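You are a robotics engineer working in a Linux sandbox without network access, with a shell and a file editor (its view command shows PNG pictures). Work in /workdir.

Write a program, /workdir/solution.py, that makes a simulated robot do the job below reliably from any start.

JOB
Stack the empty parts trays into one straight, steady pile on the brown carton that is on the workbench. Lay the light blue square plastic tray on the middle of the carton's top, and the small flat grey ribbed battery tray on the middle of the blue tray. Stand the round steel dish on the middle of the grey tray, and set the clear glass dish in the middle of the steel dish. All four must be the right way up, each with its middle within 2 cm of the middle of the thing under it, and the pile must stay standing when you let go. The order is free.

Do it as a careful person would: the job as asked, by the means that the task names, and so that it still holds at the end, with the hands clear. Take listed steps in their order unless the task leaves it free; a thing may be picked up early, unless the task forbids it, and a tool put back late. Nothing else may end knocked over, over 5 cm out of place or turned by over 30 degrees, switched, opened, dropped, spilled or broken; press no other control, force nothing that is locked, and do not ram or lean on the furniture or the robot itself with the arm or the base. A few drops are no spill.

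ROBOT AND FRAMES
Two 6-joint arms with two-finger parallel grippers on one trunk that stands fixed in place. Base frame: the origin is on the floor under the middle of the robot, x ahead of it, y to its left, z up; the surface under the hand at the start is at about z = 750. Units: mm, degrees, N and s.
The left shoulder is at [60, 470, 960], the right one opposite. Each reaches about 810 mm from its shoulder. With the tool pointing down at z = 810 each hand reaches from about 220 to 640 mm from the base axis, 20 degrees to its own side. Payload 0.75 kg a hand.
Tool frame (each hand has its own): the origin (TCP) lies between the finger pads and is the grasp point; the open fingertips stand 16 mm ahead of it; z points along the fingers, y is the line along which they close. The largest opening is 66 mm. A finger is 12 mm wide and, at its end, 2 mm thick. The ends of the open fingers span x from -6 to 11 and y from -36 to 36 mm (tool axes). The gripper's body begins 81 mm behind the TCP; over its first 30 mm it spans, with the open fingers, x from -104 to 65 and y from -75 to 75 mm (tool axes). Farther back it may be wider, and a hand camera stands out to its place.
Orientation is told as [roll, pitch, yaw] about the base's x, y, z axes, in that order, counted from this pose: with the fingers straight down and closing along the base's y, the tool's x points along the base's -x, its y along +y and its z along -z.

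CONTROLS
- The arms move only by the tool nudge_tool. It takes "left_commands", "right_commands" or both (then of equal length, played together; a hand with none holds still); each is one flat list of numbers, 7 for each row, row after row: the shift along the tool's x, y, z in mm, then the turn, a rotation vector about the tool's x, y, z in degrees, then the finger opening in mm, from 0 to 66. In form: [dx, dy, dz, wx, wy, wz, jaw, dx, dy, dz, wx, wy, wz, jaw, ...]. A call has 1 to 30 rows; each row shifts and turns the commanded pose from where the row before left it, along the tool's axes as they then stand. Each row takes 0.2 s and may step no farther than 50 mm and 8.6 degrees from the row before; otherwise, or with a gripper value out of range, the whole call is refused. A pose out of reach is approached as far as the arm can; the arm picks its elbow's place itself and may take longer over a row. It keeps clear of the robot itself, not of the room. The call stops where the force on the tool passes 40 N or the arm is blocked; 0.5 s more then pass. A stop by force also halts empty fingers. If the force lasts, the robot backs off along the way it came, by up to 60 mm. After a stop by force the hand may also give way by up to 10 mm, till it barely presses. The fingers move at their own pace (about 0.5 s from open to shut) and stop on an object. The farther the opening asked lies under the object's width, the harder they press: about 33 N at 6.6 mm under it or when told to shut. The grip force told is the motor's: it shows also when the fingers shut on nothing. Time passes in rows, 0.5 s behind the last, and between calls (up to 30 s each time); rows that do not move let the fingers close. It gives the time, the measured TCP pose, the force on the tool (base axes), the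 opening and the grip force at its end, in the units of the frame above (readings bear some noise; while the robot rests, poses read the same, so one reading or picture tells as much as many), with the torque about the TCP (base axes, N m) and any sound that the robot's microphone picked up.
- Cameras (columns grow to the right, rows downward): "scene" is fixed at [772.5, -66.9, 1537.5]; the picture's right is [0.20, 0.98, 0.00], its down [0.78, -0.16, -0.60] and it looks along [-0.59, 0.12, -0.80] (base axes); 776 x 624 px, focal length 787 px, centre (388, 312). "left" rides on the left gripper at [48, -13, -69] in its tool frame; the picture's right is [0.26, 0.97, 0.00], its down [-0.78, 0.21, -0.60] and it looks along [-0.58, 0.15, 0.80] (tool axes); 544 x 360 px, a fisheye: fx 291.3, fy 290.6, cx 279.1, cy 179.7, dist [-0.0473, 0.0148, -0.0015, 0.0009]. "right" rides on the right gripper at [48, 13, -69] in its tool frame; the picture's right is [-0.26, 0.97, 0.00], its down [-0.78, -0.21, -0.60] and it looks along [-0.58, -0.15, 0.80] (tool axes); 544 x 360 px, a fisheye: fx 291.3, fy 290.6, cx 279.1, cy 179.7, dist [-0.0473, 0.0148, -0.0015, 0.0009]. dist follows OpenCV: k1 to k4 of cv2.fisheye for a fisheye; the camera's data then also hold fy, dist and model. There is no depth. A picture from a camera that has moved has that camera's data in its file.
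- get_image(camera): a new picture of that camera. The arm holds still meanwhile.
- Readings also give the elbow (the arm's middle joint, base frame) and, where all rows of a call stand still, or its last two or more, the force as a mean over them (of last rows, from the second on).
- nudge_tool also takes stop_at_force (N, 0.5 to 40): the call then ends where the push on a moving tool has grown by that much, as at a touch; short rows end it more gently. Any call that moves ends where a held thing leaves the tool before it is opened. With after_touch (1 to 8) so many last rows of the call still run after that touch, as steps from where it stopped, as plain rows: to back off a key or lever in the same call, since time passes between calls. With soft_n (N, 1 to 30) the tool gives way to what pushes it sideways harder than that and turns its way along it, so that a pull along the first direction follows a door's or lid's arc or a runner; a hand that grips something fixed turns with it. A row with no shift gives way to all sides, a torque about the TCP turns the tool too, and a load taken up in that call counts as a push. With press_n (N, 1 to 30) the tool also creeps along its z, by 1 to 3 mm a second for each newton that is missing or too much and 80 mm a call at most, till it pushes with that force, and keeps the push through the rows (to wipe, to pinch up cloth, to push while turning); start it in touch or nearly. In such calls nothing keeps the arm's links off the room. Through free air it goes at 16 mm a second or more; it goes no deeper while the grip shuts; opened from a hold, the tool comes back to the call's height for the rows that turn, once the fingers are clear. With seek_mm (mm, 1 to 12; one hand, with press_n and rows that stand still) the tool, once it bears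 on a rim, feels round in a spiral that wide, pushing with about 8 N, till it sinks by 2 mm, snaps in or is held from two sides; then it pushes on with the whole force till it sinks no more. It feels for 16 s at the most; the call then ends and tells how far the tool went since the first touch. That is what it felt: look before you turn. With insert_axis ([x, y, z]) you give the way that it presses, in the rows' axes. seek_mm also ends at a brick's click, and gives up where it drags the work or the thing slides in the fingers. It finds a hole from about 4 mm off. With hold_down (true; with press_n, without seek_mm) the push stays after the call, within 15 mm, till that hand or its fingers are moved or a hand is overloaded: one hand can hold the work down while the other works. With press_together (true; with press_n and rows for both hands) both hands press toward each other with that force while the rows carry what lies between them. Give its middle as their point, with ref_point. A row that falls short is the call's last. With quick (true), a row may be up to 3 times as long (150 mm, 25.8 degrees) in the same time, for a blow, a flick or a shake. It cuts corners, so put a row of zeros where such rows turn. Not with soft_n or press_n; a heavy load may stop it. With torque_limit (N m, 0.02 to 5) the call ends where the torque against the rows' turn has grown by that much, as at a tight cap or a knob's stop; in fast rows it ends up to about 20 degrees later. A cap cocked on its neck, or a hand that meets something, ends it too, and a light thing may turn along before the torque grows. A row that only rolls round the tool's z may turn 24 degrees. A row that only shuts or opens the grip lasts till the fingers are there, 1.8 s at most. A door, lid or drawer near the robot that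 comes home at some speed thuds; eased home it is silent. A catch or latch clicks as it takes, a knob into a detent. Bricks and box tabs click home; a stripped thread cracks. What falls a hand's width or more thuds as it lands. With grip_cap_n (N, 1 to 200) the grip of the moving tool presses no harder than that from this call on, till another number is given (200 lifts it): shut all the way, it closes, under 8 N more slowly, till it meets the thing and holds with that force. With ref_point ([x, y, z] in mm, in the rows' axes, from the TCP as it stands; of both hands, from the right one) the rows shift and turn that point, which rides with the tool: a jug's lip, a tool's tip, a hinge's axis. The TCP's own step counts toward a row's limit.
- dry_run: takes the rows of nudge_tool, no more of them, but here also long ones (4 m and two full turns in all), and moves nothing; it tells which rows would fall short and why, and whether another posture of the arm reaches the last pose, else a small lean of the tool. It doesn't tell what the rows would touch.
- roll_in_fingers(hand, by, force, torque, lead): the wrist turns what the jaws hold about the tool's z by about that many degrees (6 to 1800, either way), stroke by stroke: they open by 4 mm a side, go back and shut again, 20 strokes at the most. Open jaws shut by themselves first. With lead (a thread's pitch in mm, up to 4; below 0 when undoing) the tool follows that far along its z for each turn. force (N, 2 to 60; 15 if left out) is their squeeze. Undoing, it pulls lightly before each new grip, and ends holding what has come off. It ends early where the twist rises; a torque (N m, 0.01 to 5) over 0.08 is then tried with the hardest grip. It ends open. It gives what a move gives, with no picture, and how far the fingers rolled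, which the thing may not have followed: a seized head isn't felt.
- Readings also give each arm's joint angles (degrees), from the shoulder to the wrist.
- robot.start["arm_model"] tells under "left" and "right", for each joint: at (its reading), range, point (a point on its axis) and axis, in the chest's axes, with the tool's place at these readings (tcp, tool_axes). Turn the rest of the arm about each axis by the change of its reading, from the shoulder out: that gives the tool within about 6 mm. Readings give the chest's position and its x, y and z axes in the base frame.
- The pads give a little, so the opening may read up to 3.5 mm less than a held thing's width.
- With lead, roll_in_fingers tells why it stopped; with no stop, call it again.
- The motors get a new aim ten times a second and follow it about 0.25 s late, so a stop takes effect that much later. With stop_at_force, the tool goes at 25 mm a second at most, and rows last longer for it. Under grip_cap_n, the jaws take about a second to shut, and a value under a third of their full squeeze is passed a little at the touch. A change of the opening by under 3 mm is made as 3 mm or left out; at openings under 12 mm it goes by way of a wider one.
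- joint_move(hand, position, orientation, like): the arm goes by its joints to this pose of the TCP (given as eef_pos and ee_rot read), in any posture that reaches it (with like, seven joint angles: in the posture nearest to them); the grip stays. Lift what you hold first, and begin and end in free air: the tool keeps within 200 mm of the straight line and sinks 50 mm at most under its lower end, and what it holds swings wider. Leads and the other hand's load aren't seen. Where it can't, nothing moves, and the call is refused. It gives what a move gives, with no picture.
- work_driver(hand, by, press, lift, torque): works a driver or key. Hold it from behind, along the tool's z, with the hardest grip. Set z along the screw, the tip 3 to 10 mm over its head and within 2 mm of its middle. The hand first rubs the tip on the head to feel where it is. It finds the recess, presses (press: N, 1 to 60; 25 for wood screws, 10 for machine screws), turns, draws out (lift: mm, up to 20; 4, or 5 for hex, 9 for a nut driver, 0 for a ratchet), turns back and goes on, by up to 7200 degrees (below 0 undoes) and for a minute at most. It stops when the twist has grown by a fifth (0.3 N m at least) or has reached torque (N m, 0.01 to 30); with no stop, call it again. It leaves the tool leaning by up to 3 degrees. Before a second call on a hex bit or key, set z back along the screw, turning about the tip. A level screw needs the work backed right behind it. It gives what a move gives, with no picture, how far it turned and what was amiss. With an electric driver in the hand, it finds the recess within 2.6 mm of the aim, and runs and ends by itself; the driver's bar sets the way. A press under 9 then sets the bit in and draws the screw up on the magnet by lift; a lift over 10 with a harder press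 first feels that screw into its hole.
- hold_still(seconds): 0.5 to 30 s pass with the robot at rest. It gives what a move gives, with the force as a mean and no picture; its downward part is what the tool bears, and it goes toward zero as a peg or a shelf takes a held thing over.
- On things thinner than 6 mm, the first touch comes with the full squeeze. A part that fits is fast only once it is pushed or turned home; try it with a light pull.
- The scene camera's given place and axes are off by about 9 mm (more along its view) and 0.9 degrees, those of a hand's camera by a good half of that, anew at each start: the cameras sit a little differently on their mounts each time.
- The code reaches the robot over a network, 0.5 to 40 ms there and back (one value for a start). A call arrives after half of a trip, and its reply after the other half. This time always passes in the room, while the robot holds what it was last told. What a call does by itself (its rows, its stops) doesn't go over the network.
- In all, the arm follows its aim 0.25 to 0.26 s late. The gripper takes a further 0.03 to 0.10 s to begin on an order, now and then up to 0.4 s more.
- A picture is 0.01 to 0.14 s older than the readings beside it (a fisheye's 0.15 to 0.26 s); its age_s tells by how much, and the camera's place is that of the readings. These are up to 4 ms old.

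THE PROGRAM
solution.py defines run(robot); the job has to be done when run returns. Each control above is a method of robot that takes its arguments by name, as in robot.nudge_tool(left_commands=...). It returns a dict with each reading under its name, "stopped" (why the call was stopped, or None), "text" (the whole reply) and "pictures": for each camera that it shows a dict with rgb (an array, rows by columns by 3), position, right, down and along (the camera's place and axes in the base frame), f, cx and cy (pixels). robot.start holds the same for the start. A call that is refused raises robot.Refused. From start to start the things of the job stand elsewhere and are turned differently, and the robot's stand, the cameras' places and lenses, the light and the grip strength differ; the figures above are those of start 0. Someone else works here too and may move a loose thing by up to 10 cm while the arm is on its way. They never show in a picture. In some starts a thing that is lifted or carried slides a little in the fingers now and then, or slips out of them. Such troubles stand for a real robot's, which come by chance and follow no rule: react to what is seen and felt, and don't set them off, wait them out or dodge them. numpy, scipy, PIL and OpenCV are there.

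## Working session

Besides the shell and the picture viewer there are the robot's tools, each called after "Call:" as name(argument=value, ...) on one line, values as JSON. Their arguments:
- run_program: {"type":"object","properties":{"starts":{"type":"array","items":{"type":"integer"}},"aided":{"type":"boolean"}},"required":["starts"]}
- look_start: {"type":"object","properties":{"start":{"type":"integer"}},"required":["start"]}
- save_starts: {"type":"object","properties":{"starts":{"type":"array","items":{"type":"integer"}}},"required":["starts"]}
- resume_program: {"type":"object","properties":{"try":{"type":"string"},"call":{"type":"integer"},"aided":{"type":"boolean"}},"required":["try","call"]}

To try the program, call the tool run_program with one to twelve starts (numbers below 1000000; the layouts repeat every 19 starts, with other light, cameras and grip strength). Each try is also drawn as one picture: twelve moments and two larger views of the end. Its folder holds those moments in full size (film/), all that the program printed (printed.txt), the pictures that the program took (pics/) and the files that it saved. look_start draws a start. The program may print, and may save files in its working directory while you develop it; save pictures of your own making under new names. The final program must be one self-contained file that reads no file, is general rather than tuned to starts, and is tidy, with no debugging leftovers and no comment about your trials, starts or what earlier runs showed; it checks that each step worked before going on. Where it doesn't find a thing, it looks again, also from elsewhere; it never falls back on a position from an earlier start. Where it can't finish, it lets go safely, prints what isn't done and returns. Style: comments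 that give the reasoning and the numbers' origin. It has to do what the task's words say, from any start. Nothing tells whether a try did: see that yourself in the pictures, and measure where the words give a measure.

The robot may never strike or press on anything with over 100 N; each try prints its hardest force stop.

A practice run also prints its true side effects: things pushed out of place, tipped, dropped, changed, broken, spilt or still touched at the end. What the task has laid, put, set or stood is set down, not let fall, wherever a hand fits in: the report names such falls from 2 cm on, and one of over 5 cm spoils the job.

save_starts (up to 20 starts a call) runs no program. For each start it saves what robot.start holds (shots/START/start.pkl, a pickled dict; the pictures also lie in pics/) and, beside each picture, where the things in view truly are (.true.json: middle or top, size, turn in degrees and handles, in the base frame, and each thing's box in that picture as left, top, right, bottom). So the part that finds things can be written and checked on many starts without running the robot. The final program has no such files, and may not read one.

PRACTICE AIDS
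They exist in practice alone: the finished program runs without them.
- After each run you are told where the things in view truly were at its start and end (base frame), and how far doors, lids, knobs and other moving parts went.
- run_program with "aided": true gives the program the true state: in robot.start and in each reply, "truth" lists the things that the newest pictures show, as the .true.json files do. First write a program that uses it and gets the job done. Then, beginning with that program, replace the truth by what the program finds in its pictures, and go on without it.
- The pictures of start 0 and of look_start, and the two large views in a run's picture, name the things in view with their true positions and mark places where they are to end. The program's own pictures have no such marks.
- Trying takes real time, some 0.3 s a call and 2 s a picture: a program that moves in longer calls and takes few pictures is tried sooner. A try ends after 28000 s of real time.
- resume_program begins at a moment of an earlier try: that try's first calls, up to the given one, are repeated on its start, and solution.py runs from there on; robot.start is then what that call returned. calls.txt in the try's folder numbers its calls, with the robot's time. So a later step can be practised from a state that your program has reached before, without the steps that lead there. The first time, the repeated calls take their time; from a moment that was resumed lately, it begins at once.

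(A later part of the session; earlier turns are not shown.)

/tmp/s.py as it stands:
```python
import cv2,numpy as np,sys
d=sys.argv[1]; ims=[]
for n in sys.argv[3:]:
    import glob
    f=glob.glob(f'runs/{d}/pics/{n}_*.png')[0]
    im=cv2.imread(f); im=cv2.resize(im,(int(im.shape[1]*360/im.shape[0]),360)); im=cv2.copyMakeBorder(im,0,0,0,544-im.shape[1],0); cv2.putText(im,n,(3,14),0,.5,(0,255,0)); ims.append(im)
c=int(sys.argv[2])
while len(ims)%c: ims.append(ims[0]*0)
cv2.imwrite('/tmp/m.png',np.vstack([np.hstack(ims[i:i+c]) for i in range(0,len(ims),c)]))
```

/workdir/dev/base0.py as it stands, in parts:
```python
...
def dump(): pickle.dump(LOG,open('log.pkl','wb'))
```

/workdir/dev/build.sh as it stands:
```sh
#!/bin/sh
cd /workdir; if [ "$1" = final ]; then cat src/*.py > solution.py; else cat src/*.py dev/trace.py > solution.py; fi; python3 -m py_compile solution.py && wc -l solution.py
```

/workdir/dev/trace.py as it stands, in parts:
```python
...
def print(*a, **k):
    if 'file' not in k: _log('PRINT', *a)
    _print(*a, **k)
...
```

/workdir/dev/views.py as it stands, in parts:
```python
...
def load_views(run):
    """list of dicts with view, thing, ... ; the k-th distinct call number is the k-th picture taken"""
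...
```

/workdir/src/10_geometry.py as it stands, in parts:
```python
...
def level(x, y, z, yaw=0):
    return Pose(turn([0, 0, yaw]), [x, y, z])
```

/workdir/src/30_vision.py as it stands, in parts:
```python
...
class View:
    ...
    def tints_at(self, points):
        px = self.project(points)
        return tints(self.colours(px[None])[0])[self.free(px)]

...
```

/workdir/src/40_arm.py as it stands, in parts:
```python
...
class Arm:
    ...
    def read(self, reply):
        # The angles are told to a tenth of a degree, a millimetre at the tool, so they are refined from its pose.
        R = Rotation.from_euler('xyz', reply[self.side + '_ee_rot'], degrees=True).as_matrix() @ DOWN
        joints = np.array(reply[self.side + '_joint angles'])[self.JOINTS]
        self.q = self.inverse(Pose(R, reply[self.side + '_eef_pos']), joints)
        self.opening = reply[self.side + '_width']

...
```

View /tmp/m.png

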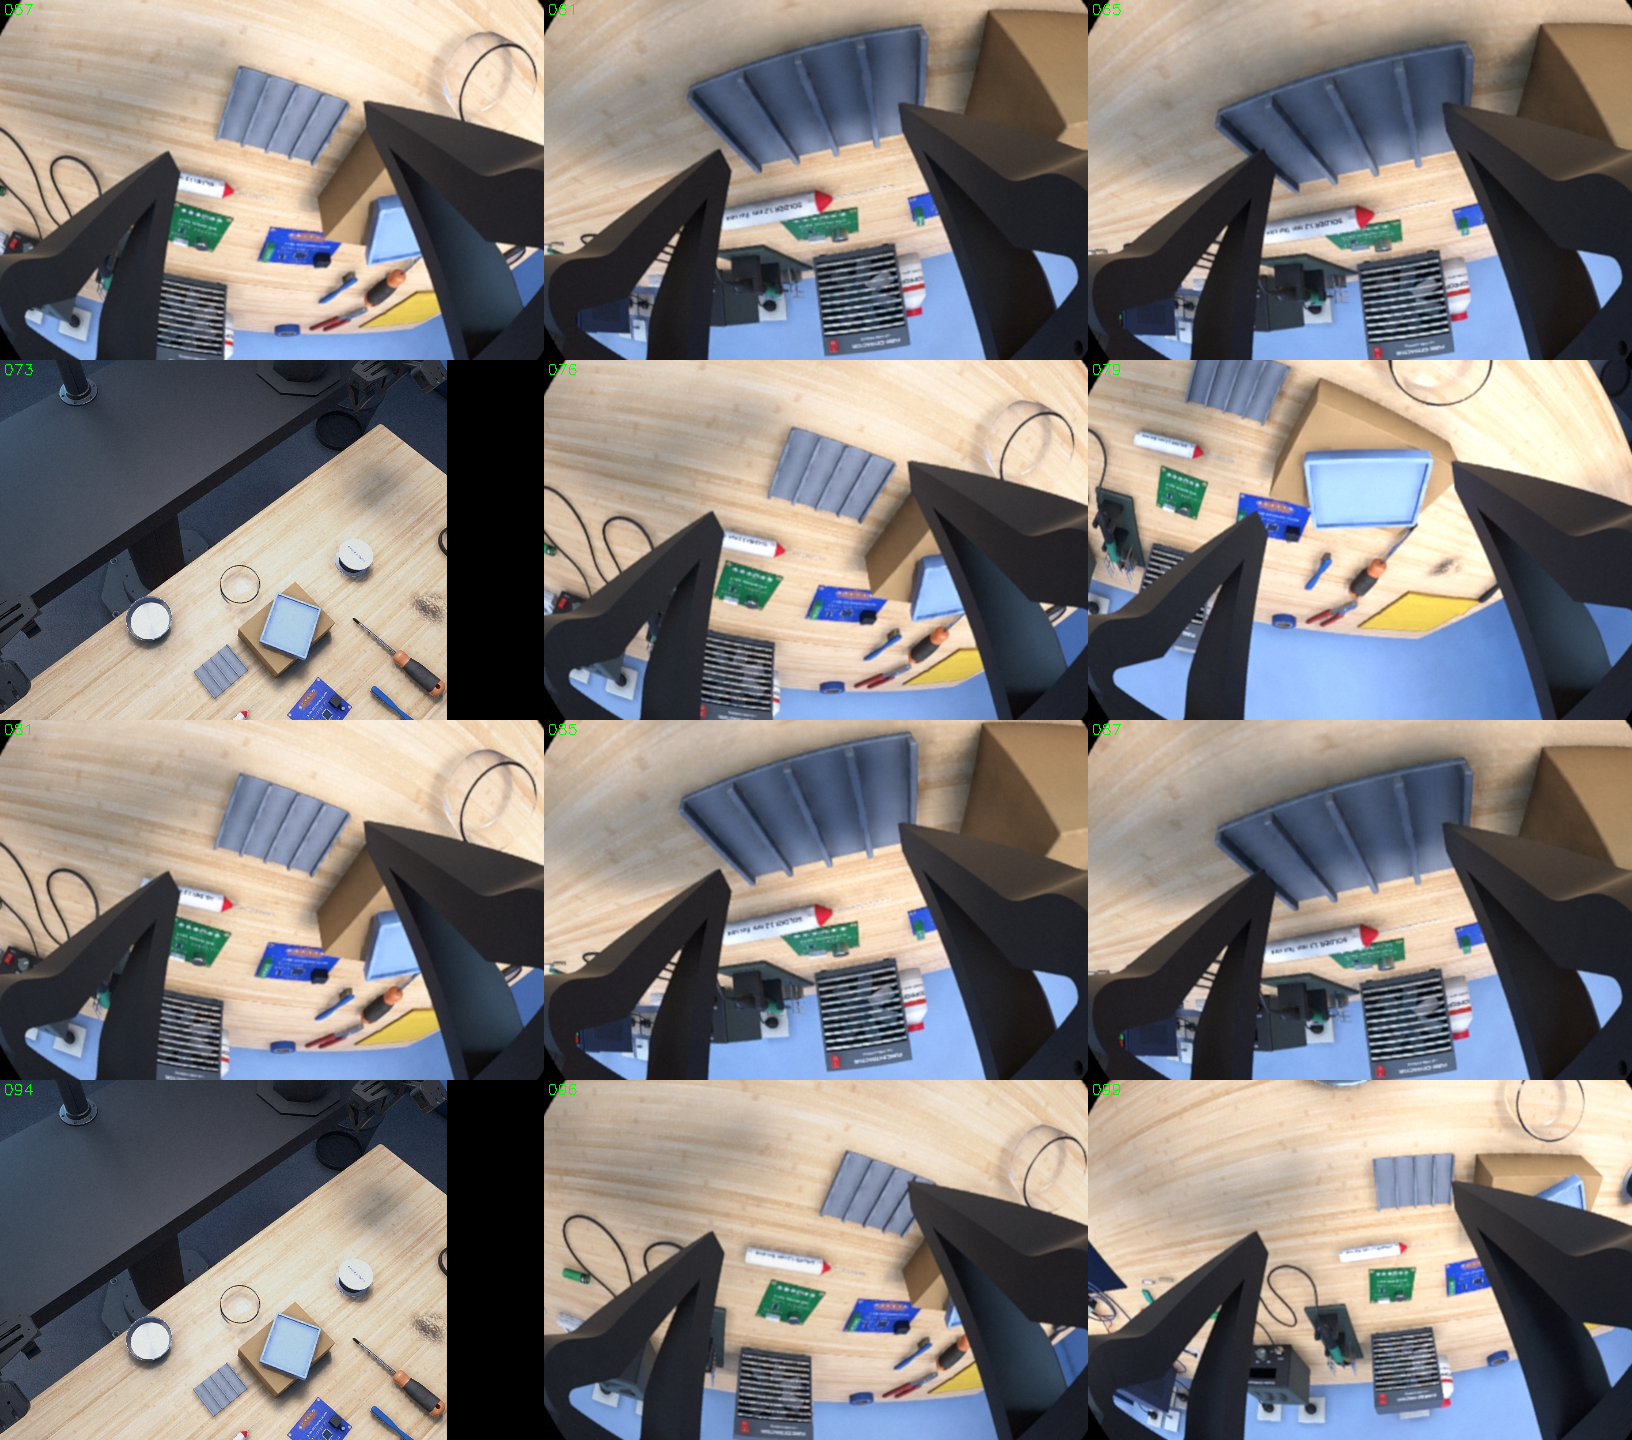

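```bash
cd /workdir && python3 /tmp/s.py 046_start325 3 101 104 106 109 113 116 118 121 125 128 130 133; cat src/50_plan.py; sh dev/build.sh; cat dev/inject_r.py
```

```text
# ---------------------------------------------------------------------------------------------------------------------
# Choosing arm and grasp. Costs are scaled so that each term is 1 where it begins to matter; inf is impossible.

LEANS = (5, 14, 22, 29, 35, 41, 47)         # of the hand along the wall: it reaches farther, but grips less deeply
PLATFORM_FRONT, PLATFORM_TOP = 185, 850     # x and z of the plate on which the arms stand, with 15 mm to spare

# tool is the tool's pose in the thing's frame, way_out the direction up the wall in which the fingers come and go.
Grasp = namedtuple('Grasp', 'arm grip tool way_out')
Plan = namedtuple('Plan', 'cost grasp goal')
NO_PLAN = Plan(np.inf, None, None)


def grasps(arm, grip, lean, back):
    """One grasp for each of the grip's walls."""
    roll = turn([arm.sign * grip.slope, 0, 0])
    R = roll @ turn([0, -lean, 0]) @ DOWN
    for angle, distance in grip.walls:
        # The middle of the part of the pads that bears goes on the wall, their lowest corner to the tips' height.
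        p = [-back, -arm.sign * distance, 0] - R @ [3.5, 0, 15.3 - grip.depth / 2]
        p[2] = grip.tip - min((R @ TIP_NEAR)[2], (R @ TIP_FAR)[2])
        side = level(0, 0, 0, angle)
        yield Grasp(arm, grip, side @ Pose(R, p), side.R @ roll[:, 2])


def wrist_is_free(roll, bend, spin):
    """Well inside the joints' ranges, and not so straight that the forearm would have to whirl round."""
    return abs(roll) < 100 and bend > 18 and abs(spin) < 150


def strain(arm, tool):
    distance, roll, bend, spin = arm.posture(tool)
    if distance > REACH or not wrist_is_free(roll, bend, spin):
        return np.inf
    return (max(0, distance - 500) / 55) ** 2 + (max(0, 40 - bend) / 15) ** 2 + (roll / 80) ** 2 + (spin / 110) ** 2


def crowding(tool, opening, obstacles):
    """The cost of the hand coming nearer than 25 mm to the platform, the bench or another thing."""
    points = tool(np.vstack([HAND_BODY, *(on_finger(FINGER_WEDGE + FINGER_ROOT, opening, s) for s in (1, -1))]))
    gaps = [np.maximum(points[:, 0] - PLATFORM_FRONT, points[:, 2] - PLATFORM_TOP),
            points[:len(HAND_BODY), 2] - BENCH - 10]
    gap = np.concatenate(gaps + [thing.gap(pose, points) for thing, pose in obstacles]).min()
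    return np.inf if gap < 3 else (max(0, 25 - gap) / 10) ** 2


def grasp_cost(thing, pose, grasp, where):
    """The cost of having the thing in this grasp at pose, and 50 mm over it. What lies under it is no obstacle."""
    tool = pose @ grasp.tool
    cost = strain(grasp.arm, tool)
    if cost == np.inf:
        return cost
    beside = [(other, at) for other, at in where.items() if other is not thing and at.beside(pose) > 40]
    return (cost + strain(grasp.arm, tool.raised(50))) / 2 + crowding(tool, grasp.grip.opening, beside)


def easy_way(arm, first, last):
    """Whether the straight way between two tool poses keeps the wrist bent and its joints in range."""
    height = max(first.p[2], last.p[2]) + 40
    first, last = (tool.raised(height - tool.p[2]) for tool in (first, last))
    way = last.minus(first)
    return all(wrist_is_free(*arm.posture(first.moved(part * way))[1:]) for part in (0.2, 0.4, 0.6, 0.8))


def distaste(grasp, failed):
    """A grasp like one that has failed costs more, so that the same mishap is not repeated for ever."""
    return sum(0.7 for other in failed if other.arm is grasp.arm and other.grip is grasp.grip
               and np.linalg.norm(other.tool.minus(grasp.tool)[3:]) < 25)


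def dip(pose, grasp):
    """A thing that lies askew is not taken by its low side, where the fingers would reach into the layer below."""
    return max(0, pose.p[2] + grasp.tool.p[2] - (pose @ grasp.tool).p[2]) / 2


def best_plan(arms, thing, start, goals, where, failed=()):
    """The cheapest way to take the thing from start to one of the goals; arms and goals each come with a cost."""
    best = NO_PLAN
    for (rank, grip), (arm, handicap), lean in itertools.product(enumerate(thing.grips), arms.items(), LEANS):
        for back in grip.backs:
            awkward = 3 * rank + handicap + (lean / 28) ** 2 + (grip.backs[0] - back) / 5
            picks = [(awkward + grasp_cost(thing, start, grasp, where) + dip(start, grasp) + distaste(grasp, failed),
                      grasp) for grasp in grasps(arm, grip, lean, back) if awkward < best.cost]
            for (cost, grasp), (goal, extra) in itertools.product(sorted(picks, key=lambda pick: pick[0])[:3], goals):
                if cost + extra < best.cost:
                    total = cost + extra + grasp_cost(thing, goal, grasp, where)
                    if total < best.cost and easy_way(arm, start @ grasp.tool, goal @ grasp.tool):
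                        best = Plan(total, grasp, goal)
    return best


def seats(thing, under):
    """The poses in which the thing sits on the middle of the one under it, which has the pose given."""
    # The grey tray, 84 mm long, fits into the blue one (96 x 82 mm inside) only lengthwise.
    yaws = (under.yaw + 90, under.yaw - 90) if thing is GREY else under.yaw + np.arange(0, 360, 15)
    return [level(*under.p[:2], under.p[2] + thing.under.seat, yaw) for yaw in yaws]


def look_pose(arm, point, distance, swing):
    """A tool pose that has the point at that distance from the camera, clear of the fingers.

    The hand leans forward as far as it must to reach, or back so far that the platform is out of the way and does
    not hide the bench within 60 mm of the point.
    """
    def leaning(lean):
        R = turn([0, 0, arm.azimuth(point) + swing * arm.sign]) @ turn([0, -lean, 0]) @ DOWN
        return Pose(R, point - R @ (arm.mount.p + distance * np.array([-0.4, 0.1 * arm.sign, 0.91])))

    def drawback(tool):
        x, _, z = (tool @ arm.mount).p
        hidden = (PLATFORM_FRONT - x) * (PLATFORM_TOP - BENCH) / max(z - PLATFORM_TOP, 1)
        return (max(0, np.linalg.norm(arm.wrist(tool)) - REACH + 15) + 10 * crowding(tool, 66, [])
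                + max(0, hidden - max(0, point[0] - 60 - PLATFORM_FRONT)))

    return arm.within_reach(min(map(leaning, (10, 20, 30, 40, 0, -10, -20)), key=drawback), REACH - 15)


1560 solution.py


# ---- development: resume with the blue tray already on the carton ----
_run0 = run
def run(robot):
    class R:
        def __getattr__(s, k): return getattr(robot, k)
    r = R(); start = dict(robot.start); start['pictures'] = {}
    for c in ('left', 'right', 'scene'):
        o = robot.get_image(camera=c); start['pictures'][c] = o['pictures'][c]; start.update({k: v for k, v in o.items() if k != 'pictures'})
    _print('arm_model' in start)
    r.start = start; _S['truth'] = start['truth']; _S['k'] = 2
    t = _true(BLUE); c = _true(CARTON)
    _survey = Job.survey
    def survey(self, view, thing):
        if thing is BLUE and BLUE not in self.pile:
            self.where[BLUE] = level(*t['centre'][:2], 800, t['yaw']); self.where[CARTON] = level(*c['centre'][:2], 750, c['yaw']); self.pile.append(BLUE); self.handled.add(BLUE); self.lost.discard(CARTON)
            return True
        return _survey(self, view, thing) or thing is CARTON
    Job.survey = survey
    _run0(r)
```

View /tmp/m.png

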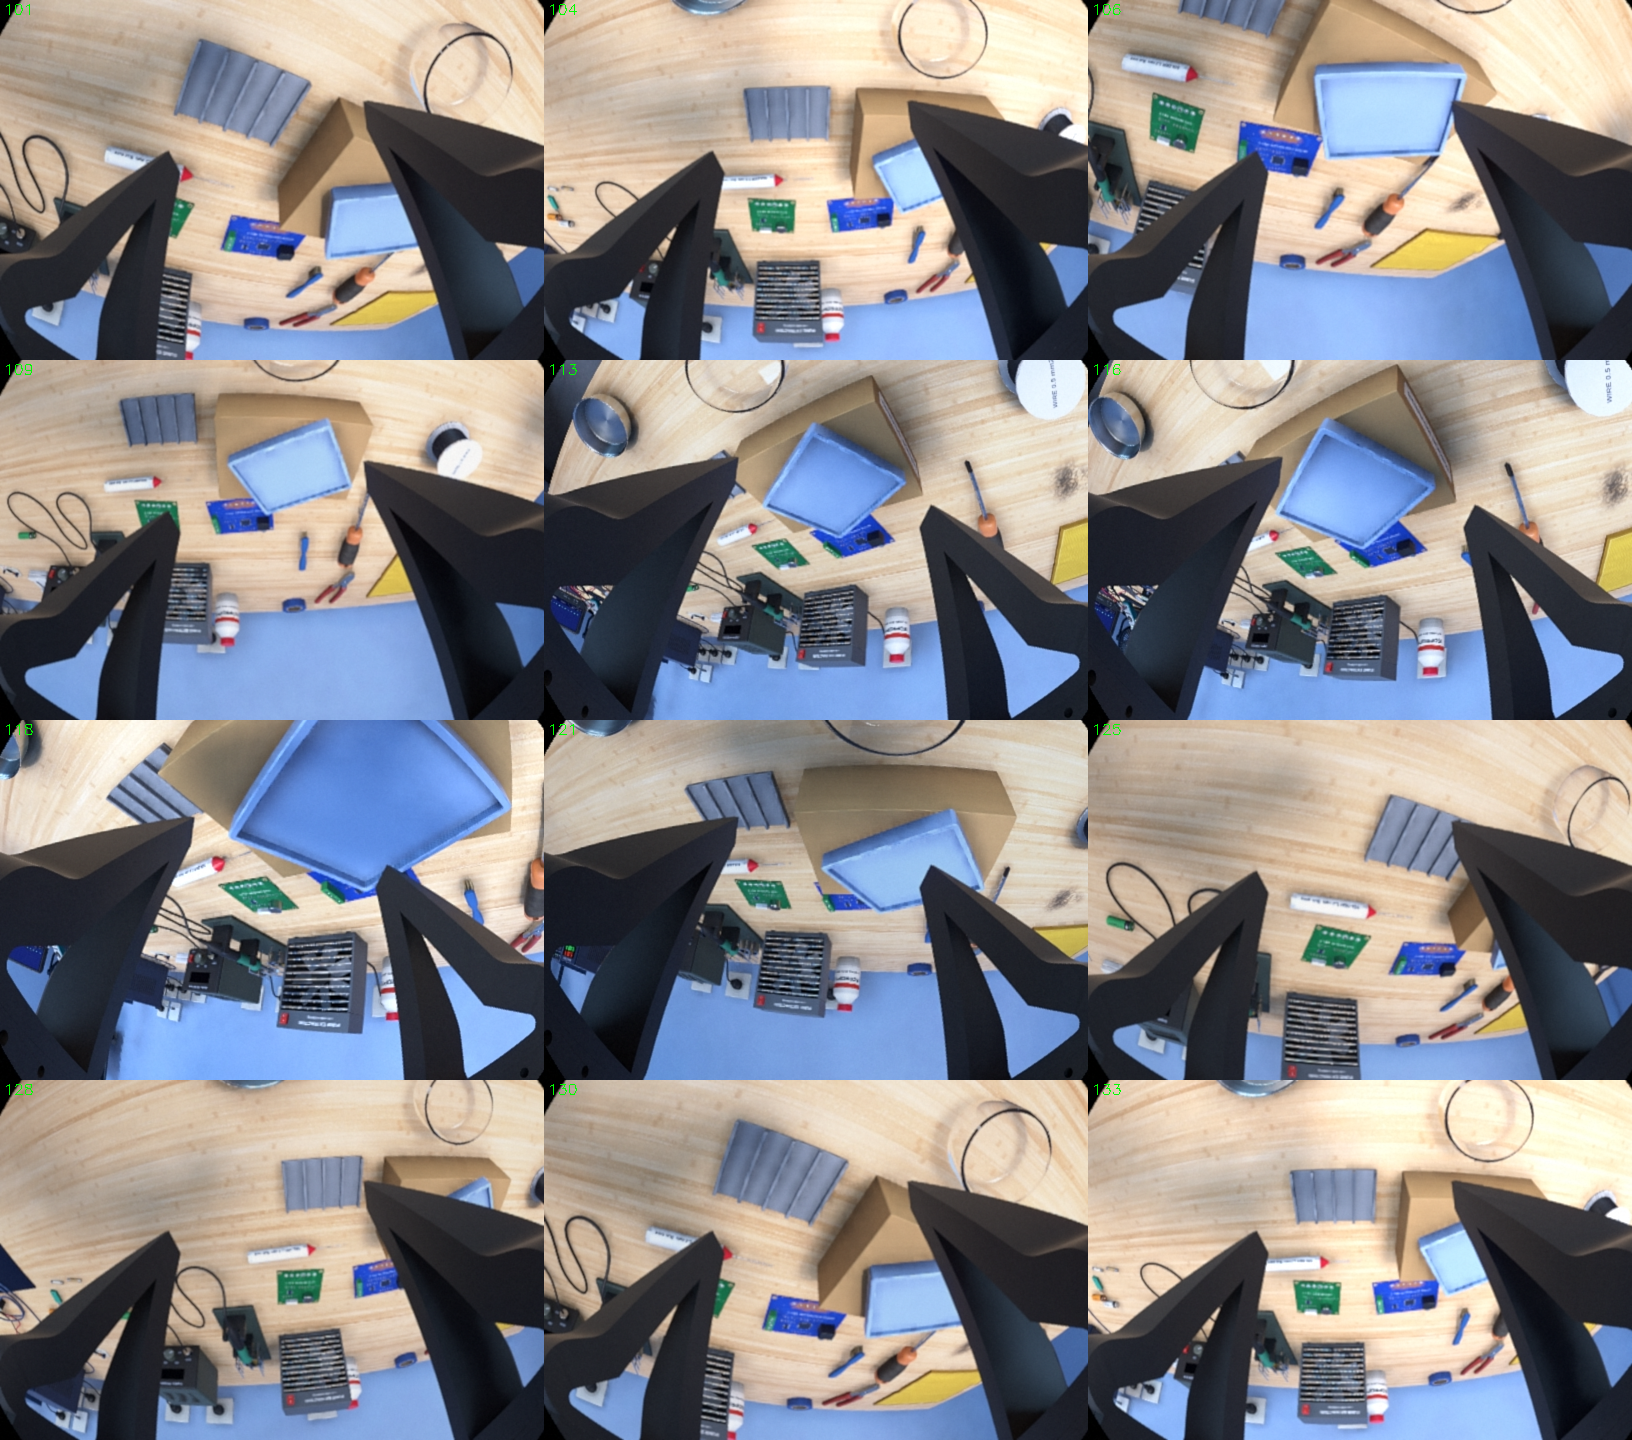

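```bash
cd /workdir && cat > solution.py <<'EOF'
import numpy as np
def run(robot):
    def show(tag):
        o = robot.get_image(camera='right')
        t = [x for x in o['truth'] if x['name'] == 'battery tray']
        print(tag, o['right_eef_pos'], o['right_ee_rot'], o['right_width'], o['right_finger_force'], o['right_ft_force'], [(x['centre'], x['tilt'], x['yaw']) for x in t])
        return o
    o = show('shut')
    from scipy.spatial.transform import Rotation
    R = Rotation.from_euler('xyz', o['right_ee_rot'], degrees=True).as_matrix() @ np.diag([-1., 1, -1])
    up = R.T @ [0, 0, 1]
    for i in range(6):
        r = robot.nudge_tool(right_commands=[*map(float, up * 7), 0, 0, 0, 30])
        print(r['stopped'])
        show('up%d' % i)
EOF
```

```text
(no output)
```

Call:
resume_program(try="046_start325", call=55, aided=true)

```text
start 325: the program crashed; ended at 82 s after 1 calls; force stops 0; side effects: cell tray is still touched; picture: runs/047_start325/film.png
truly, at the start (base frame, mm): board holder middle [500.0, 220.0, 797.0], turned 180.0 degrees; sensor board carton middle [520.0, 0.0, 775.0], turned 180.0 degrees; battery tray middle [501.0, -142.0, 754.0], turned 180.0 degrees; steel parts dish middle [332.0, -191.0, 763.0], turned -171.0 degrees; glass dish middle [394.0, -8.0, 766.0], turned 38.0 degrees; solder wire dispenser middle [586.0, -178.0, 758.0], turned 2.0 degrees; sensor board middle [670.0, -180.0, 756.0], turned -96.0 degrees; controller board middle [670.0, -50.0, 758.0], turned -83.0 degrees; soldering iron cord middle [671.0, -388.0, 757.0]; fume extractor switch middle [803.0, -213.0, 883.0], turned to -12.0 degrees (shut -12.0, open 12.0); soldering iron middle [777.0, -290.0, 794.0], turned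 -90.0 degrees
truly, at the end (base frame, mm): board holder middle [525.0, 3.0, 807.0], turned 119.0 degrees; sensor board carton middle [520.0, 0.0, 775.0], turned 180.0 degrees; battery tray middle [502.0, -142.0, 754.0], turned 180.0 degrees; steel parts dish middle [332.0, -191.0, 763.0], turned -171.0 degrees; glass dish middle [394.0, -8.0, 766.0], turned 38.0 degrees; solder wire dispenser middle [586.0, -178.0, 758.0], turned 2.0 degrees; sensor board middle [670.0, -180.0, 756.0], turned -96.0 degrees; controller board middle [670.0, -50.0, 758.0], turned -83.0 degrees; soldering iron cord middle [671.0, -388.0, 757.0]; soldering iron middle [777.0, -290.0, 794.0], turned -90.0 degrees; wire reel middle [500.0, 220.0, 770.0], turned 180.0 degrees; antistatic brush middle [772.0, 60.0, 756.0], turned -172.0 degrees; fume extractor switch middle [803.0, -213.0, 883.0], turned to -12.0 degrees (shut -12.0, open 12.0); extractor rotor middle [828.0, -170.0, 815.0], turned to 0.0 degrees (shut 0.0, open 360.0); cross screwdriver middle [690.0, 135.0, 765.0], turned -175.0 degrees; soldering iron stand middle [805.0, -290.0, 779.0], turned 180.0 degrees
truly, parts that move: fume extractor switch turns from -12 (shut) to 12 (open) degrees: -12 at the start, -12 to -12 on the way, -12 at the end; extractor rotor turns from 0 (shut) to 360 (open) degrees: 0 at the start, 0 to 0 on the way, 0 at the end
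Traceback (most recent call last):
  File "solution.py", line 8, in run
    o = show('shut')
  File "solution.py", line 6, in show
    print(tag, o['right_eef_pos'], o['right_ee_rot'], o['right_width'], o['right_finger_force'], o['right_ft_force'], [(x['centre'], x['tilt'], x['yaw']) for x in t])
               ~^^^^^^^^^^^^^^^^^
KeyError: 'right_eef_pos'
```

```bash
cd /workdir && cat > solution.py <<'EOF'
import numpy as np
def run(robot):
    def show(tag, r):
        o = robot.get_image(camera='right')
        t = [x for x in o['truth'] if x['name'] == 'battery tray']
        print(tag, *[r.get('right_' + k) for k in ('eef_pos', 'ee_rot', 'width', 'finger_force', 'ft_force')], [(x['centre'], x['tilt'], x['yaw']) for x in t])
    o = robot.start
    show('shut', o)
    from scipy.spatial.transform import Rotation
    R = Rotation.from_euler('xyz', o['right_ee_rot'], degrees=True).as_matrix() @ np.diag([-1., 1, -1])
    up = R.T @ [0, 0, 1]
    for i in range(6):
        r = robot.nudge_tool(right_commands=[*map(float, up * 7), 0, 0, 0, 30])
        print(r['stopped'])
        show('up%d' % i, r)
EOF
```

```text
(no output)
```

Call:
resume_program(try="046_start325", call=55, aided=true)

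```text
start 325: the program ran to its end; ended at 87 s after 13 calls; force stops 0; side effects: cell tray is still touched; picture: runs/048_start325/film.png
truly, at the start (base frame, mm): board holder middle [500.0, 220.0, 797.0], turned 180.0 degrees; sensor board carton middle [520.0, 0.0, 775.0], turned 180.0 degrees; battery tray middle [501.0, -142.0, 754.0], turned 180.0 degrees; steel parts dish middle [332.0, -191.0, 763.0], turned -171.0 degrees; glass dish middle [394.0, -8.0, 766.0], turned 38.0 degrees; solder wire dispenser middle [586.0, -178.0, 758.0], turned 2.0 degrees; sensor board middle [670.0, -180.0, 756.0], turned -96.0 degrees; controller board middle [670.0, -50.0, 758.0], turned -83.0 degrees; soldering iron cord middle [671.0, -388.0, 757.0]; fume extractor switch middle [803.0, -213.0, 883.0], turned to -12.0 degrees (shut -12.0, open 12.0); soldering iron middle [777.0, -290.0, 794.0], turned -90.0 degrees
truly, at the end (base frame, mm): board holder middle [525.0, 3.0, 807.0], turned 119.0 degrees; sensor board carton middle [520.0, 0.0, 775.0], turned 180.0 degrees; battery tray middle [495.0, -149.0, 770.0], turned 180.0 degrees; steel parts dish middle [332.0, -191.0, 763.0], turned -171.0 degrees; glass dish middle [394.0, -8.0, 766.0], turned 38.0 degrees; solder wire dispenser middle [586.0, -178.0, 758.0], turned 2.0 degrees; sensor board middle [670.0, -180.0, 756.0], turned -96.0 degrees; controller board middle [670.0, -50.0, 758.0], turned -83.0 degrees; soldering iron cord middle [671.0, -388.0, 757.0]; soldering iron middle [777.0, -290.0, 794.0], turned -90.0 degrees; wire reel middle [500.0, 220.0, 770.0], turned 180.0 degrees; fume extractor switch middle [803.0, -213.0, 883.0], turned to -12.0 degrees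 (shut -12.0, open 12.0); extractor rotor middle [828.0, -170.0, 815.0], turned to 0.0 degrees (shut 0.0, open 360.0); antistatic brush middle [772.0, 60.0, 756.0], turned -172.0 degrees; soldering iron stand middle [805.0, -290.0, 779.0], turned 180.0 degrees; cross screwdriver middle [690.0, 135.0, 765.0], turned -175.0 degrees
truly, parts that move: fume extractor switch turns from -12 (shut) to 12 (open) degrees: -12 at the start, -12 to -12 on the way, -12 at the end; extractor rotor turns from 0 (shut) to 360 (open) degrees: 0 at the start, 0 to 0 on the way, 0 at the end
shut [479.4, -138.8, 771.9] [-2.1, -28.1, 6.5] 41.6 31.1 [-5.6, -4.7, 7.2] [([502.0, -142.0, 754.0], 0, 180.0)]
None
up0 [478.9, -139.2, 772.0] [-2.1, -27.9, 6.5] 41.9 31.0 [2.5, 3.3, -0.2] [([501.0, -142.0, 754.0], 0, 180.0)]
None
up1 [476.9, -141.1, 772.8] [-2.8, -27.2, 6.8] 41.9 31.3 [6.1, 5.3, -3.4] [([499.0, -144.0, 754.0], 1, 180.0)]
None
up2 [475.2, -142.8, 773.4] [-3.5, -26.6, 7.2] 41.9 30.9 [9.9, 10.1, -8.2] [([497.0, -146.0, 755.0], 1, 180.0)]
None
up3 [474.3, -144.2, 776.5] [-3.8, -26.2, 7.5] 41.9 31.2 [8.9, 9.1, -9.7] [([496.0, -148.0, 758.0], 2, 180.0)]
None
up4 [473.5, -144.9, 781.5] [-4.0, -25.9, 7.5] 41.9 31.1 [3.2, 2.2, -9.4] [([495.0, -148.0, 763.0], 2, 180.0)]
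None
up5 [473.5, -145.1, 788.4] [-4.1, -25.9, 7.6] 41.9 31.6 [0.9, 2.3, -8.0] [([495.0, -149.0, 770.0], 2, 180.0)]
```

```bash
cd /workdir && cat > solution.py <<'EOF'
import numpy as np
def run(robot):
    def show(tag, r):
        o = robot.get_image(camera='right')
        t = [x for x in o['truth'] if x['name'] == 'battery tray']
        print(tag, *[r.get('right_' + k) for k in ('eef_pos', 'ee_rot', 'width', 'finger_force', 'ft_force')], [(x['centre'], x['tilt'], x['yaw']) for x in t])
    print(robot.start['text'][:900])
    show('after', robot.start)
EOF
```

```text
(no output)
```

Call:
resume_program(try="046_start325", call=56, aided=true)

```text
start 325: the program ran to its end; ended at 84 s after 1 calls; force stops 0; side effects: cell tray is still touched; picture: runs/049_start325/film.png
truly, at the start (base frame, mm): board holder middle [500.0, 220.0, 797.0], turned 180.0 degrees; sensor board carton middle [520.0, 0.0, 775.0], turned 180.0 degrees; battery tray middle [501.0, -142.0, 754.0], turned 180.0 degrees; steel parts dish middle [332.0, -191.0, 763.0], turned -171.0 degrees; glass dish middle [394.0, -8.0, 766.0], turned 38.0 degrees; solder wire dispenser middle [586.0, -178.0, 758.0], turned 2.0 degrees; sensor board middle [670.0, -180.0, 756.0], turned -96.0 degrees; controller board middle [670.0, -50.0, 758.0], turned -83.0 degrees; soldering iron cord middle [671.0, -388.0, 757.0]; fume extractor switch middle [803.0, -213.0, 883.0], turned to -12.0 degrees (shut -12.0, open 12.0); soldering iron middle [777.0, -290.0, 794.0], turned -90.0 degrees
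truly, at the end (base frame, mm): board holder middle [525.0, 3.0, 807.0], turned 119.0 degrees; sensor board carton middle [520.0, 0.0, 775.0], turned 180.0 degrees; battery tray middle [500.0, -144.0, 772.0], turned 180.0 degrees; steel parts dish middle [332.0, -191.0, 763.0], turned -171.0 degrees; glass dish middle [394.0, -8.0, 766.0], turned 38.0 degrees; solder wire dispenser middle [586.0, -178.0, 758.0], turned 2.0 degrees; sensor board middle [670.0, -180.0, 756.0], turned -96.0 degrees; controller board middle [670.0, -50.0, 758.0], turned -83.0 degrees; soldering iron cord middle [671.0, -388.0, 757.0]; soldering iron middle [777.0, -290.0, 794.0], turned -90.0 degrees; wire reel middle [500.0, 220.0, 770.0], turned 180.0 degrees; fume extractor switch middle [803.0, -213.0, 883.0], turned to -12.0 degrees (shut -12.0, open 12.0); extractor rotor middle [828.0, -170.0, 815.0], turned to 0.0 degrees (shut 0.0, open 360.0); antistatic brush middle [772.0, 60.0, 756.0], turned -172.0 degrees; cross screwdriver middle [690.0, 135.0, 765.0], turned -175.0 degrees; soldering iron stand middle [805.0, -290.0, 779.0], turned 180.0 degrees
truly, parts that move: fume extractor switch turns from -12 (shut) to 12 (open) degrees: -12 at the start, -12 to -12 on the way, -12 at the end; extractor rotor turns from 0 (shut) to 360 (open) degrees: 0 at the start, 0 to 0 on the way, 0 at the end
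t: 84.2
left_eef_pos: [309.3, 397.7, 966.8]
left_ee_rot: [-1.9, -1.1, 5.0]
left_ft_force: [5.5, -2.3, -2.2]
left_moment: [0.03, -0.13, 0.03]
left_width: 65.7
left_finger_force: 0.0
left_joint angles: [15.0, -16.8, 0.0, 125.9, 1.6, 69.3, 19.5]
left_elbow: [31.1, 478.0, 1263.9]
right_eef_pos: [478.5, -141.2, 790.6]
right_ee_rot: [-2.8, -27.6, 7.0]
right_ft_force: [6.1, 5.6, -9.3]
right_moment: [0.33, -0.15, 0.22]
right_width: 41.9
right_finger_force: 31.0
right_joint angles: [45.1, 38.0, 0.0, 92.0, -34.9, 34.4, 65.2]
right_elbow: [223.0, -306.0, 1160.0]
right joints allow a turn about the tool's z of: [110.0, -240.0]
chest position: [-0.1, 0.0, 960.0]
chest axes: [[1.0, 0.0, 0.0], [0.0, 1.0, 0.0], [0.0, 0.0, 1.0]]
after [478.5, -141.2, 790.6] [-2.8, -27.6, 7.0] 41.9 31.0 [6.1, 5.6, -9.3] [([500.0, -144.0, 772.0], 1, 180.0)]
```

```bash
cd /workdir && sh dev/build.sh final && cat dev/lib.py dev/views.py | head -90; cat dev/confuse.py | head -60; ls runs | wc -l; ls runs/*/views.pkl | sed 's/_start.*//' | sort | uniq -c; head -50 dev/inject_a.py; cat dev/ed.py
```

```text
1467 solution.py
import glob,pickle,json,time,sys
exec(''.join(open(f).read() for f in sorted(glob.glob('/workdir/src/*.py'))))
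np.set_printoptions(precision=2,suppress=True,linewidth=200)
NAME={BLUE:'board holder',GREY:'battery tray',STEEL:'steel parts dish',GLASS:'glass dish',CARTON:'sensor board carton',REEL:'wire reel'}
class Rb:
    def __init__(s,n): s.start=pickle.load(open(f'/workdir/shots/{n}/start.pkl','rb'))
def truth(n):
    T={t['name']:t for c in('left','right','scene') for t in json.load(open(f'/workdir/shots/{n}/pics/000_{c}.true.json'))['things']}
    return {k:level(*T[v]['centre'][:2],T[v]['foot_top_z'][0],T[v]['yaw']) for k,v in NAME.items() if v in T}
exec(open('/workdir/dev/lib.py').read())
def load_views(run):
    """list of dicts with view, thing, ... ; the k-th distinct call number is the k-th picture taken"""
    recs,intr=pickle.load(open(f'/workdir/runs/{run}/views.pkl','rb'))
    files=[f for f in sorted(glob.glob(f'/workdir/runs/{run}/pics/*.png'),key=lambda f:int(f.split('/')[-1].split('_')[0])) if '/000_' not in f]
    cams=[np.array(json.load(open(f[:-3]+'json'))['position']) for f in files]
    out=[];k=-1;last=None
    for r in recs:
        n,name,cam=r[:3]
        if len(r)>9: k=r[9]
        elif n!=last:
            k+=1
            while np.linalg.norm(cams[k]-cam[1])>45: k+=1
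        last=n
        f=files[k]; side=f.split('_')[-1][:-4]
        pic=dict(intr[side]); pic['rgb']=cv2.imread(f)[...,::-1]
        v=View(pic,Pose(*cam)); v.hidden=np.unpackbits(r[5])[:v.hidden.size].reshape(v.hidden.shape).copy()
        d=dict(n=n,thing=next(t for t in ORDER if t.name==name),view=v,file=f,side=side,truth=r[8])
        if r[3] is None: d['kind']='sight'; v.wood=r[6]
        else: d.update(kind='track',expected=Pose(*r[3]),fit=Pose(*r[4]),piled=r[6][0],role=r[6][2],belief=Belief(Pose(*r[3]),r[7])); v.wood=r[6][1]
        out.append(d)
    return out
def draw(d,poses,scale=2):
    v=d['view']; im=cv2.resize(cv2.imread(d['file']),None,fx=scale,fy=scale,interpolation=cv2.INTER_CUBIC)
    for (thing,pose),col in zip(poses,[(0,255,0),(0,0,255),(255,0,255),(255,255,0),(0,255,255),(255,255,255)]*3):
        e=thing.edges(pose.inv()(v.camera.p),UNKNOWN); px=v.project(pose(e[:,:3]))
        for p,fr in zip(px,v.free(px)):
            if fr: cv2.circle(im,tuple(int(x) for x in (p+0.5)*scale-0.5),1,col,-1)
    cv2.putText(im,'#%d '%d['n']+d['file'].split('/')[-1],(3,14),0,0.5,(0,255,0),1)
    return im
def sheet(ims,cols,out='/tmp/m.png'):
    h=max(i.shape[0] for i in ims); w=max(i.shape[1] for i in ims)
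    ims=[cv2.copyMakeBorder(i,0,h-i.shape[0],0,w-i.shape[1],0) for i in ims]
    while len(ims)%cols: ims.append(np.zeros_like(ims[0]))
    cv2.imwrite(out,np.vstack([np.hstack(ims[i:i+cols]) for i in range(0,len(ims),cols)]))
"""false sightings: python3 dev/confuse.py [runs]"""
exec(open('/workdir/dev/gload.py').read())
from multiprocessing import Pool
import os
C=[]
for d in gathered():
    T=dict(d['T']); T.update(truth(d['start']) if os.path.exists('/workdir/shots/%d'%d['start']) else truth(d['start']%19))
    C.append(('g%d:%d'%(d['start'],d['i']),d['view'],T,ORDER,d['kind']))
if len(sys.argv)>1:
    C=[]
    for run in sorted(os.listdir('/workdir/runs')):
        if run[:3] not in sys.argv[1].split(',') or not os.path.exists(f'/workdir/runs/{run}/views.pkl'): continue
        V=load_views(run); done=set()
        T0=truth(int(run.split('start')[1])%19)
        for d in V:
            # the reel is bare and the round things are still on the bench while the grey tray is worked on
            if d['side']=='left' and d['file'] not in done and d['kind']=='sight' and d['thing'] in (GLASS,CARTON) and any(e['thing'] is GREY and e['side']!='scene' and e['n']<d['n'] for e in V):
                done.add(d['file']); C.append((run+':%d'%d['n'],d['view'],T0,(STEEL,GLASS,GREY),'run'))
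def one(i):
    name,v,T,things,kind=C[i]; out=[]
    for thing in things:
        job=Job.__new__(Job); job.pile=[CARTON]; job.handled=set(); job.in_vain=[]; job.where={}
        S=job.sightings(v,thing)
        bad=[f for f,z in S if f.pose.beside(T[thing])>60 and (kind!='run' or f.pose.beside(T[CARTON])>60)]
        if bad and max(f.score for f in bad)>0.52:
            f=max(bad,key=lambda f:f.score); out.append('%s %.2f/%.2f %s reel %.0f'%(thing.name[:5],f.score,f.seen,f.pose.p.round(),f.pose.beside(T[BLUE])))
        if NAME[thing]==kind and not(S and S[0][0].pose.beside(T[thing])<60 and S[0][0].score>0.65): out.append('MISS %s %s'%(thing.name,S and '%.2f'%S[0][0].score))
    return name,out
print(len(C))
with Pool(2) as p:
    for n,o in p.imap(one,range(len(C))):
        if o: print(n,*o,sep=' | ',flush=True)
180
      1 runs/010
      2 runs/011
      3 runs/012
      5 runs/013
      6 runs/014
      7 runs/015
      4 runs/016
      3 runs/017
      3 runs/018
      3 runs/019
      4 runs/025
     12 runs/030
      1 runs/031
      4 runs/032
      3 runs/033
      4 runs/034
      6 runs/035
      6 runs/036
      3 runs/037
      5 runs/038
      2 runs/040
      1 runs/041
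      1 runs/042
      8 runs/043
      6 runs/044
      7 runs/045

# ---- development: force the way over a free spot, once per thing ----
_done = set(); _bp = best_plan
def best_plan(arms, thing, start, goals, where, failed=None):
    p = _bp(arms, thing, start, goals, where, failed or ())
    if failed is not None and thing not in _S['job'].handled and goals and goals[0][0].p[2] > BENCH + 1:
        p = p._replace(cost=p.cost + 12)
    return p
def sub(f,a,b,n=1):
    s=open(f).read(); assert a in s,(f,a); open(f,'w').write(s.replace(a,b,n))
def between(f,a,b,new):
    s=open(f).read(); i=s.index(a); j=s.index(b,i); open(f,'w').write(s[:i]+new+s[j:])
T='src/20_things.py';V='src/30_vision.py';A='src/40_arm.py';P='src/50_plan.py';J='src/60_job.py';TR='dev/trace.py'
```

```bash
cd /workdir && cat > dev/greyblue.py <<'EOF'
exec(open('/workdir/dev/views.py').read())
import os
from multiprocessing import Pool
def one(run):
    out=[]
    try: V=load_views(run)
    except Exception as e: return out
    by={}
    for d in V: by.setdefault(d['file'],[]).append(d)
    for f,L in by.items():
        if not any(d['kind']=='sight' and d['thing'] is CARTON for d in L) or L[0]['side']=='scene': continue
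        tr={d['thing']:d for d in L if d['kind']=='track'}
        if BLUE not in tr or STEEL in tr or not tr[BLUE]['truth']: continue
        v=L[0]['view']; b=tr[BLUE]['fit']
        pose=tr[GREY]['fit'] if GREY in tr else b@level(0,0,8.5,90)
        grid=np.mgrid[-1:1:19j,-1:1:19j].reshape(2,-1).T*GREY.half*0.9
        ins=v.tints_at(pose(np.c_[grid,np.full(len(grid),8)]))
        if len(ins)<15: continue
        m=np.median(ins,axis=0)
        out.append((run,L[0]['n'],GREY in tr,*(m-v.wood),m[0]))
    return out
runs=[r for r in sorted(os.listdir('/workdir/runs')) if r[:3]>='030' and os.path.exists(f'/workdir/runs/{r}/views.pkl')]
with Pool(4) as p: R=sum(p.map(one,runs),[])
pickle.dump(R,open('/tmp/gb.pkl','wb'))
for g in (True,False):
    A=np.array([r[3:] for r in R if r[2]==g]); print('grey' if g else 'empty',len(A))
    for name,x in (('light',A[:,0]),('blue',A[:,1]),('green',A[:,2]),('l+b/2',A[:,0]+A[:,1]/2),('l+b',A[:,0]+A[:,1]),('l+1.5b',A[:,0]+1.5*A[:,1])):
        print('  ',name,np.percentile(x,[0,2,10,50,90,98,100]))
EOF
nproc; time python3 dev/greyblue.py
```

```text
2
grey 169
   light [-0.94 -0.72 -0.59 -0.22 -0.04  0.05  0.07]
   blue [0.26 0.3  0.37 0.45 0.6  0.69 0.82]
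   green [-0.1  -0.09 -0.07 -0.05 -0.05 -0.04 -0.02]
   l+b/2 [-0.65 -0.43 -0.29 -0.    0.17  0.27  0.35]
   l+b [-0.35 -0.16  0.01  0.21  0.39  0.49  0.65]
   l+1.5b [-0.05  0.1   0.23  0.45  0.62  0.72  0.96]
empty 286
   light [-0.76 -0.61 -0.41 -0.11  0.13  0.21  0.26]
   blue [0.02 0.39 0.5  0.72 0.99 1.01 1.02]
   green [-0.08 -0.08 -0.06 -0.05  0.01  0.04  0.05]
   l+b/2 [-0.49 -0.33 -0.    0.27  0.42  0.51  0.58]
   l+b [-0.22 -0.06  0.34  0.62  0.84  0.89  0.93]
   l+1.5b [0.04 0.17 0.61 0.96 1.3  1.37 1.43]
real	1m38.226s
user	2m40.219s
sys	0m24.895s
```

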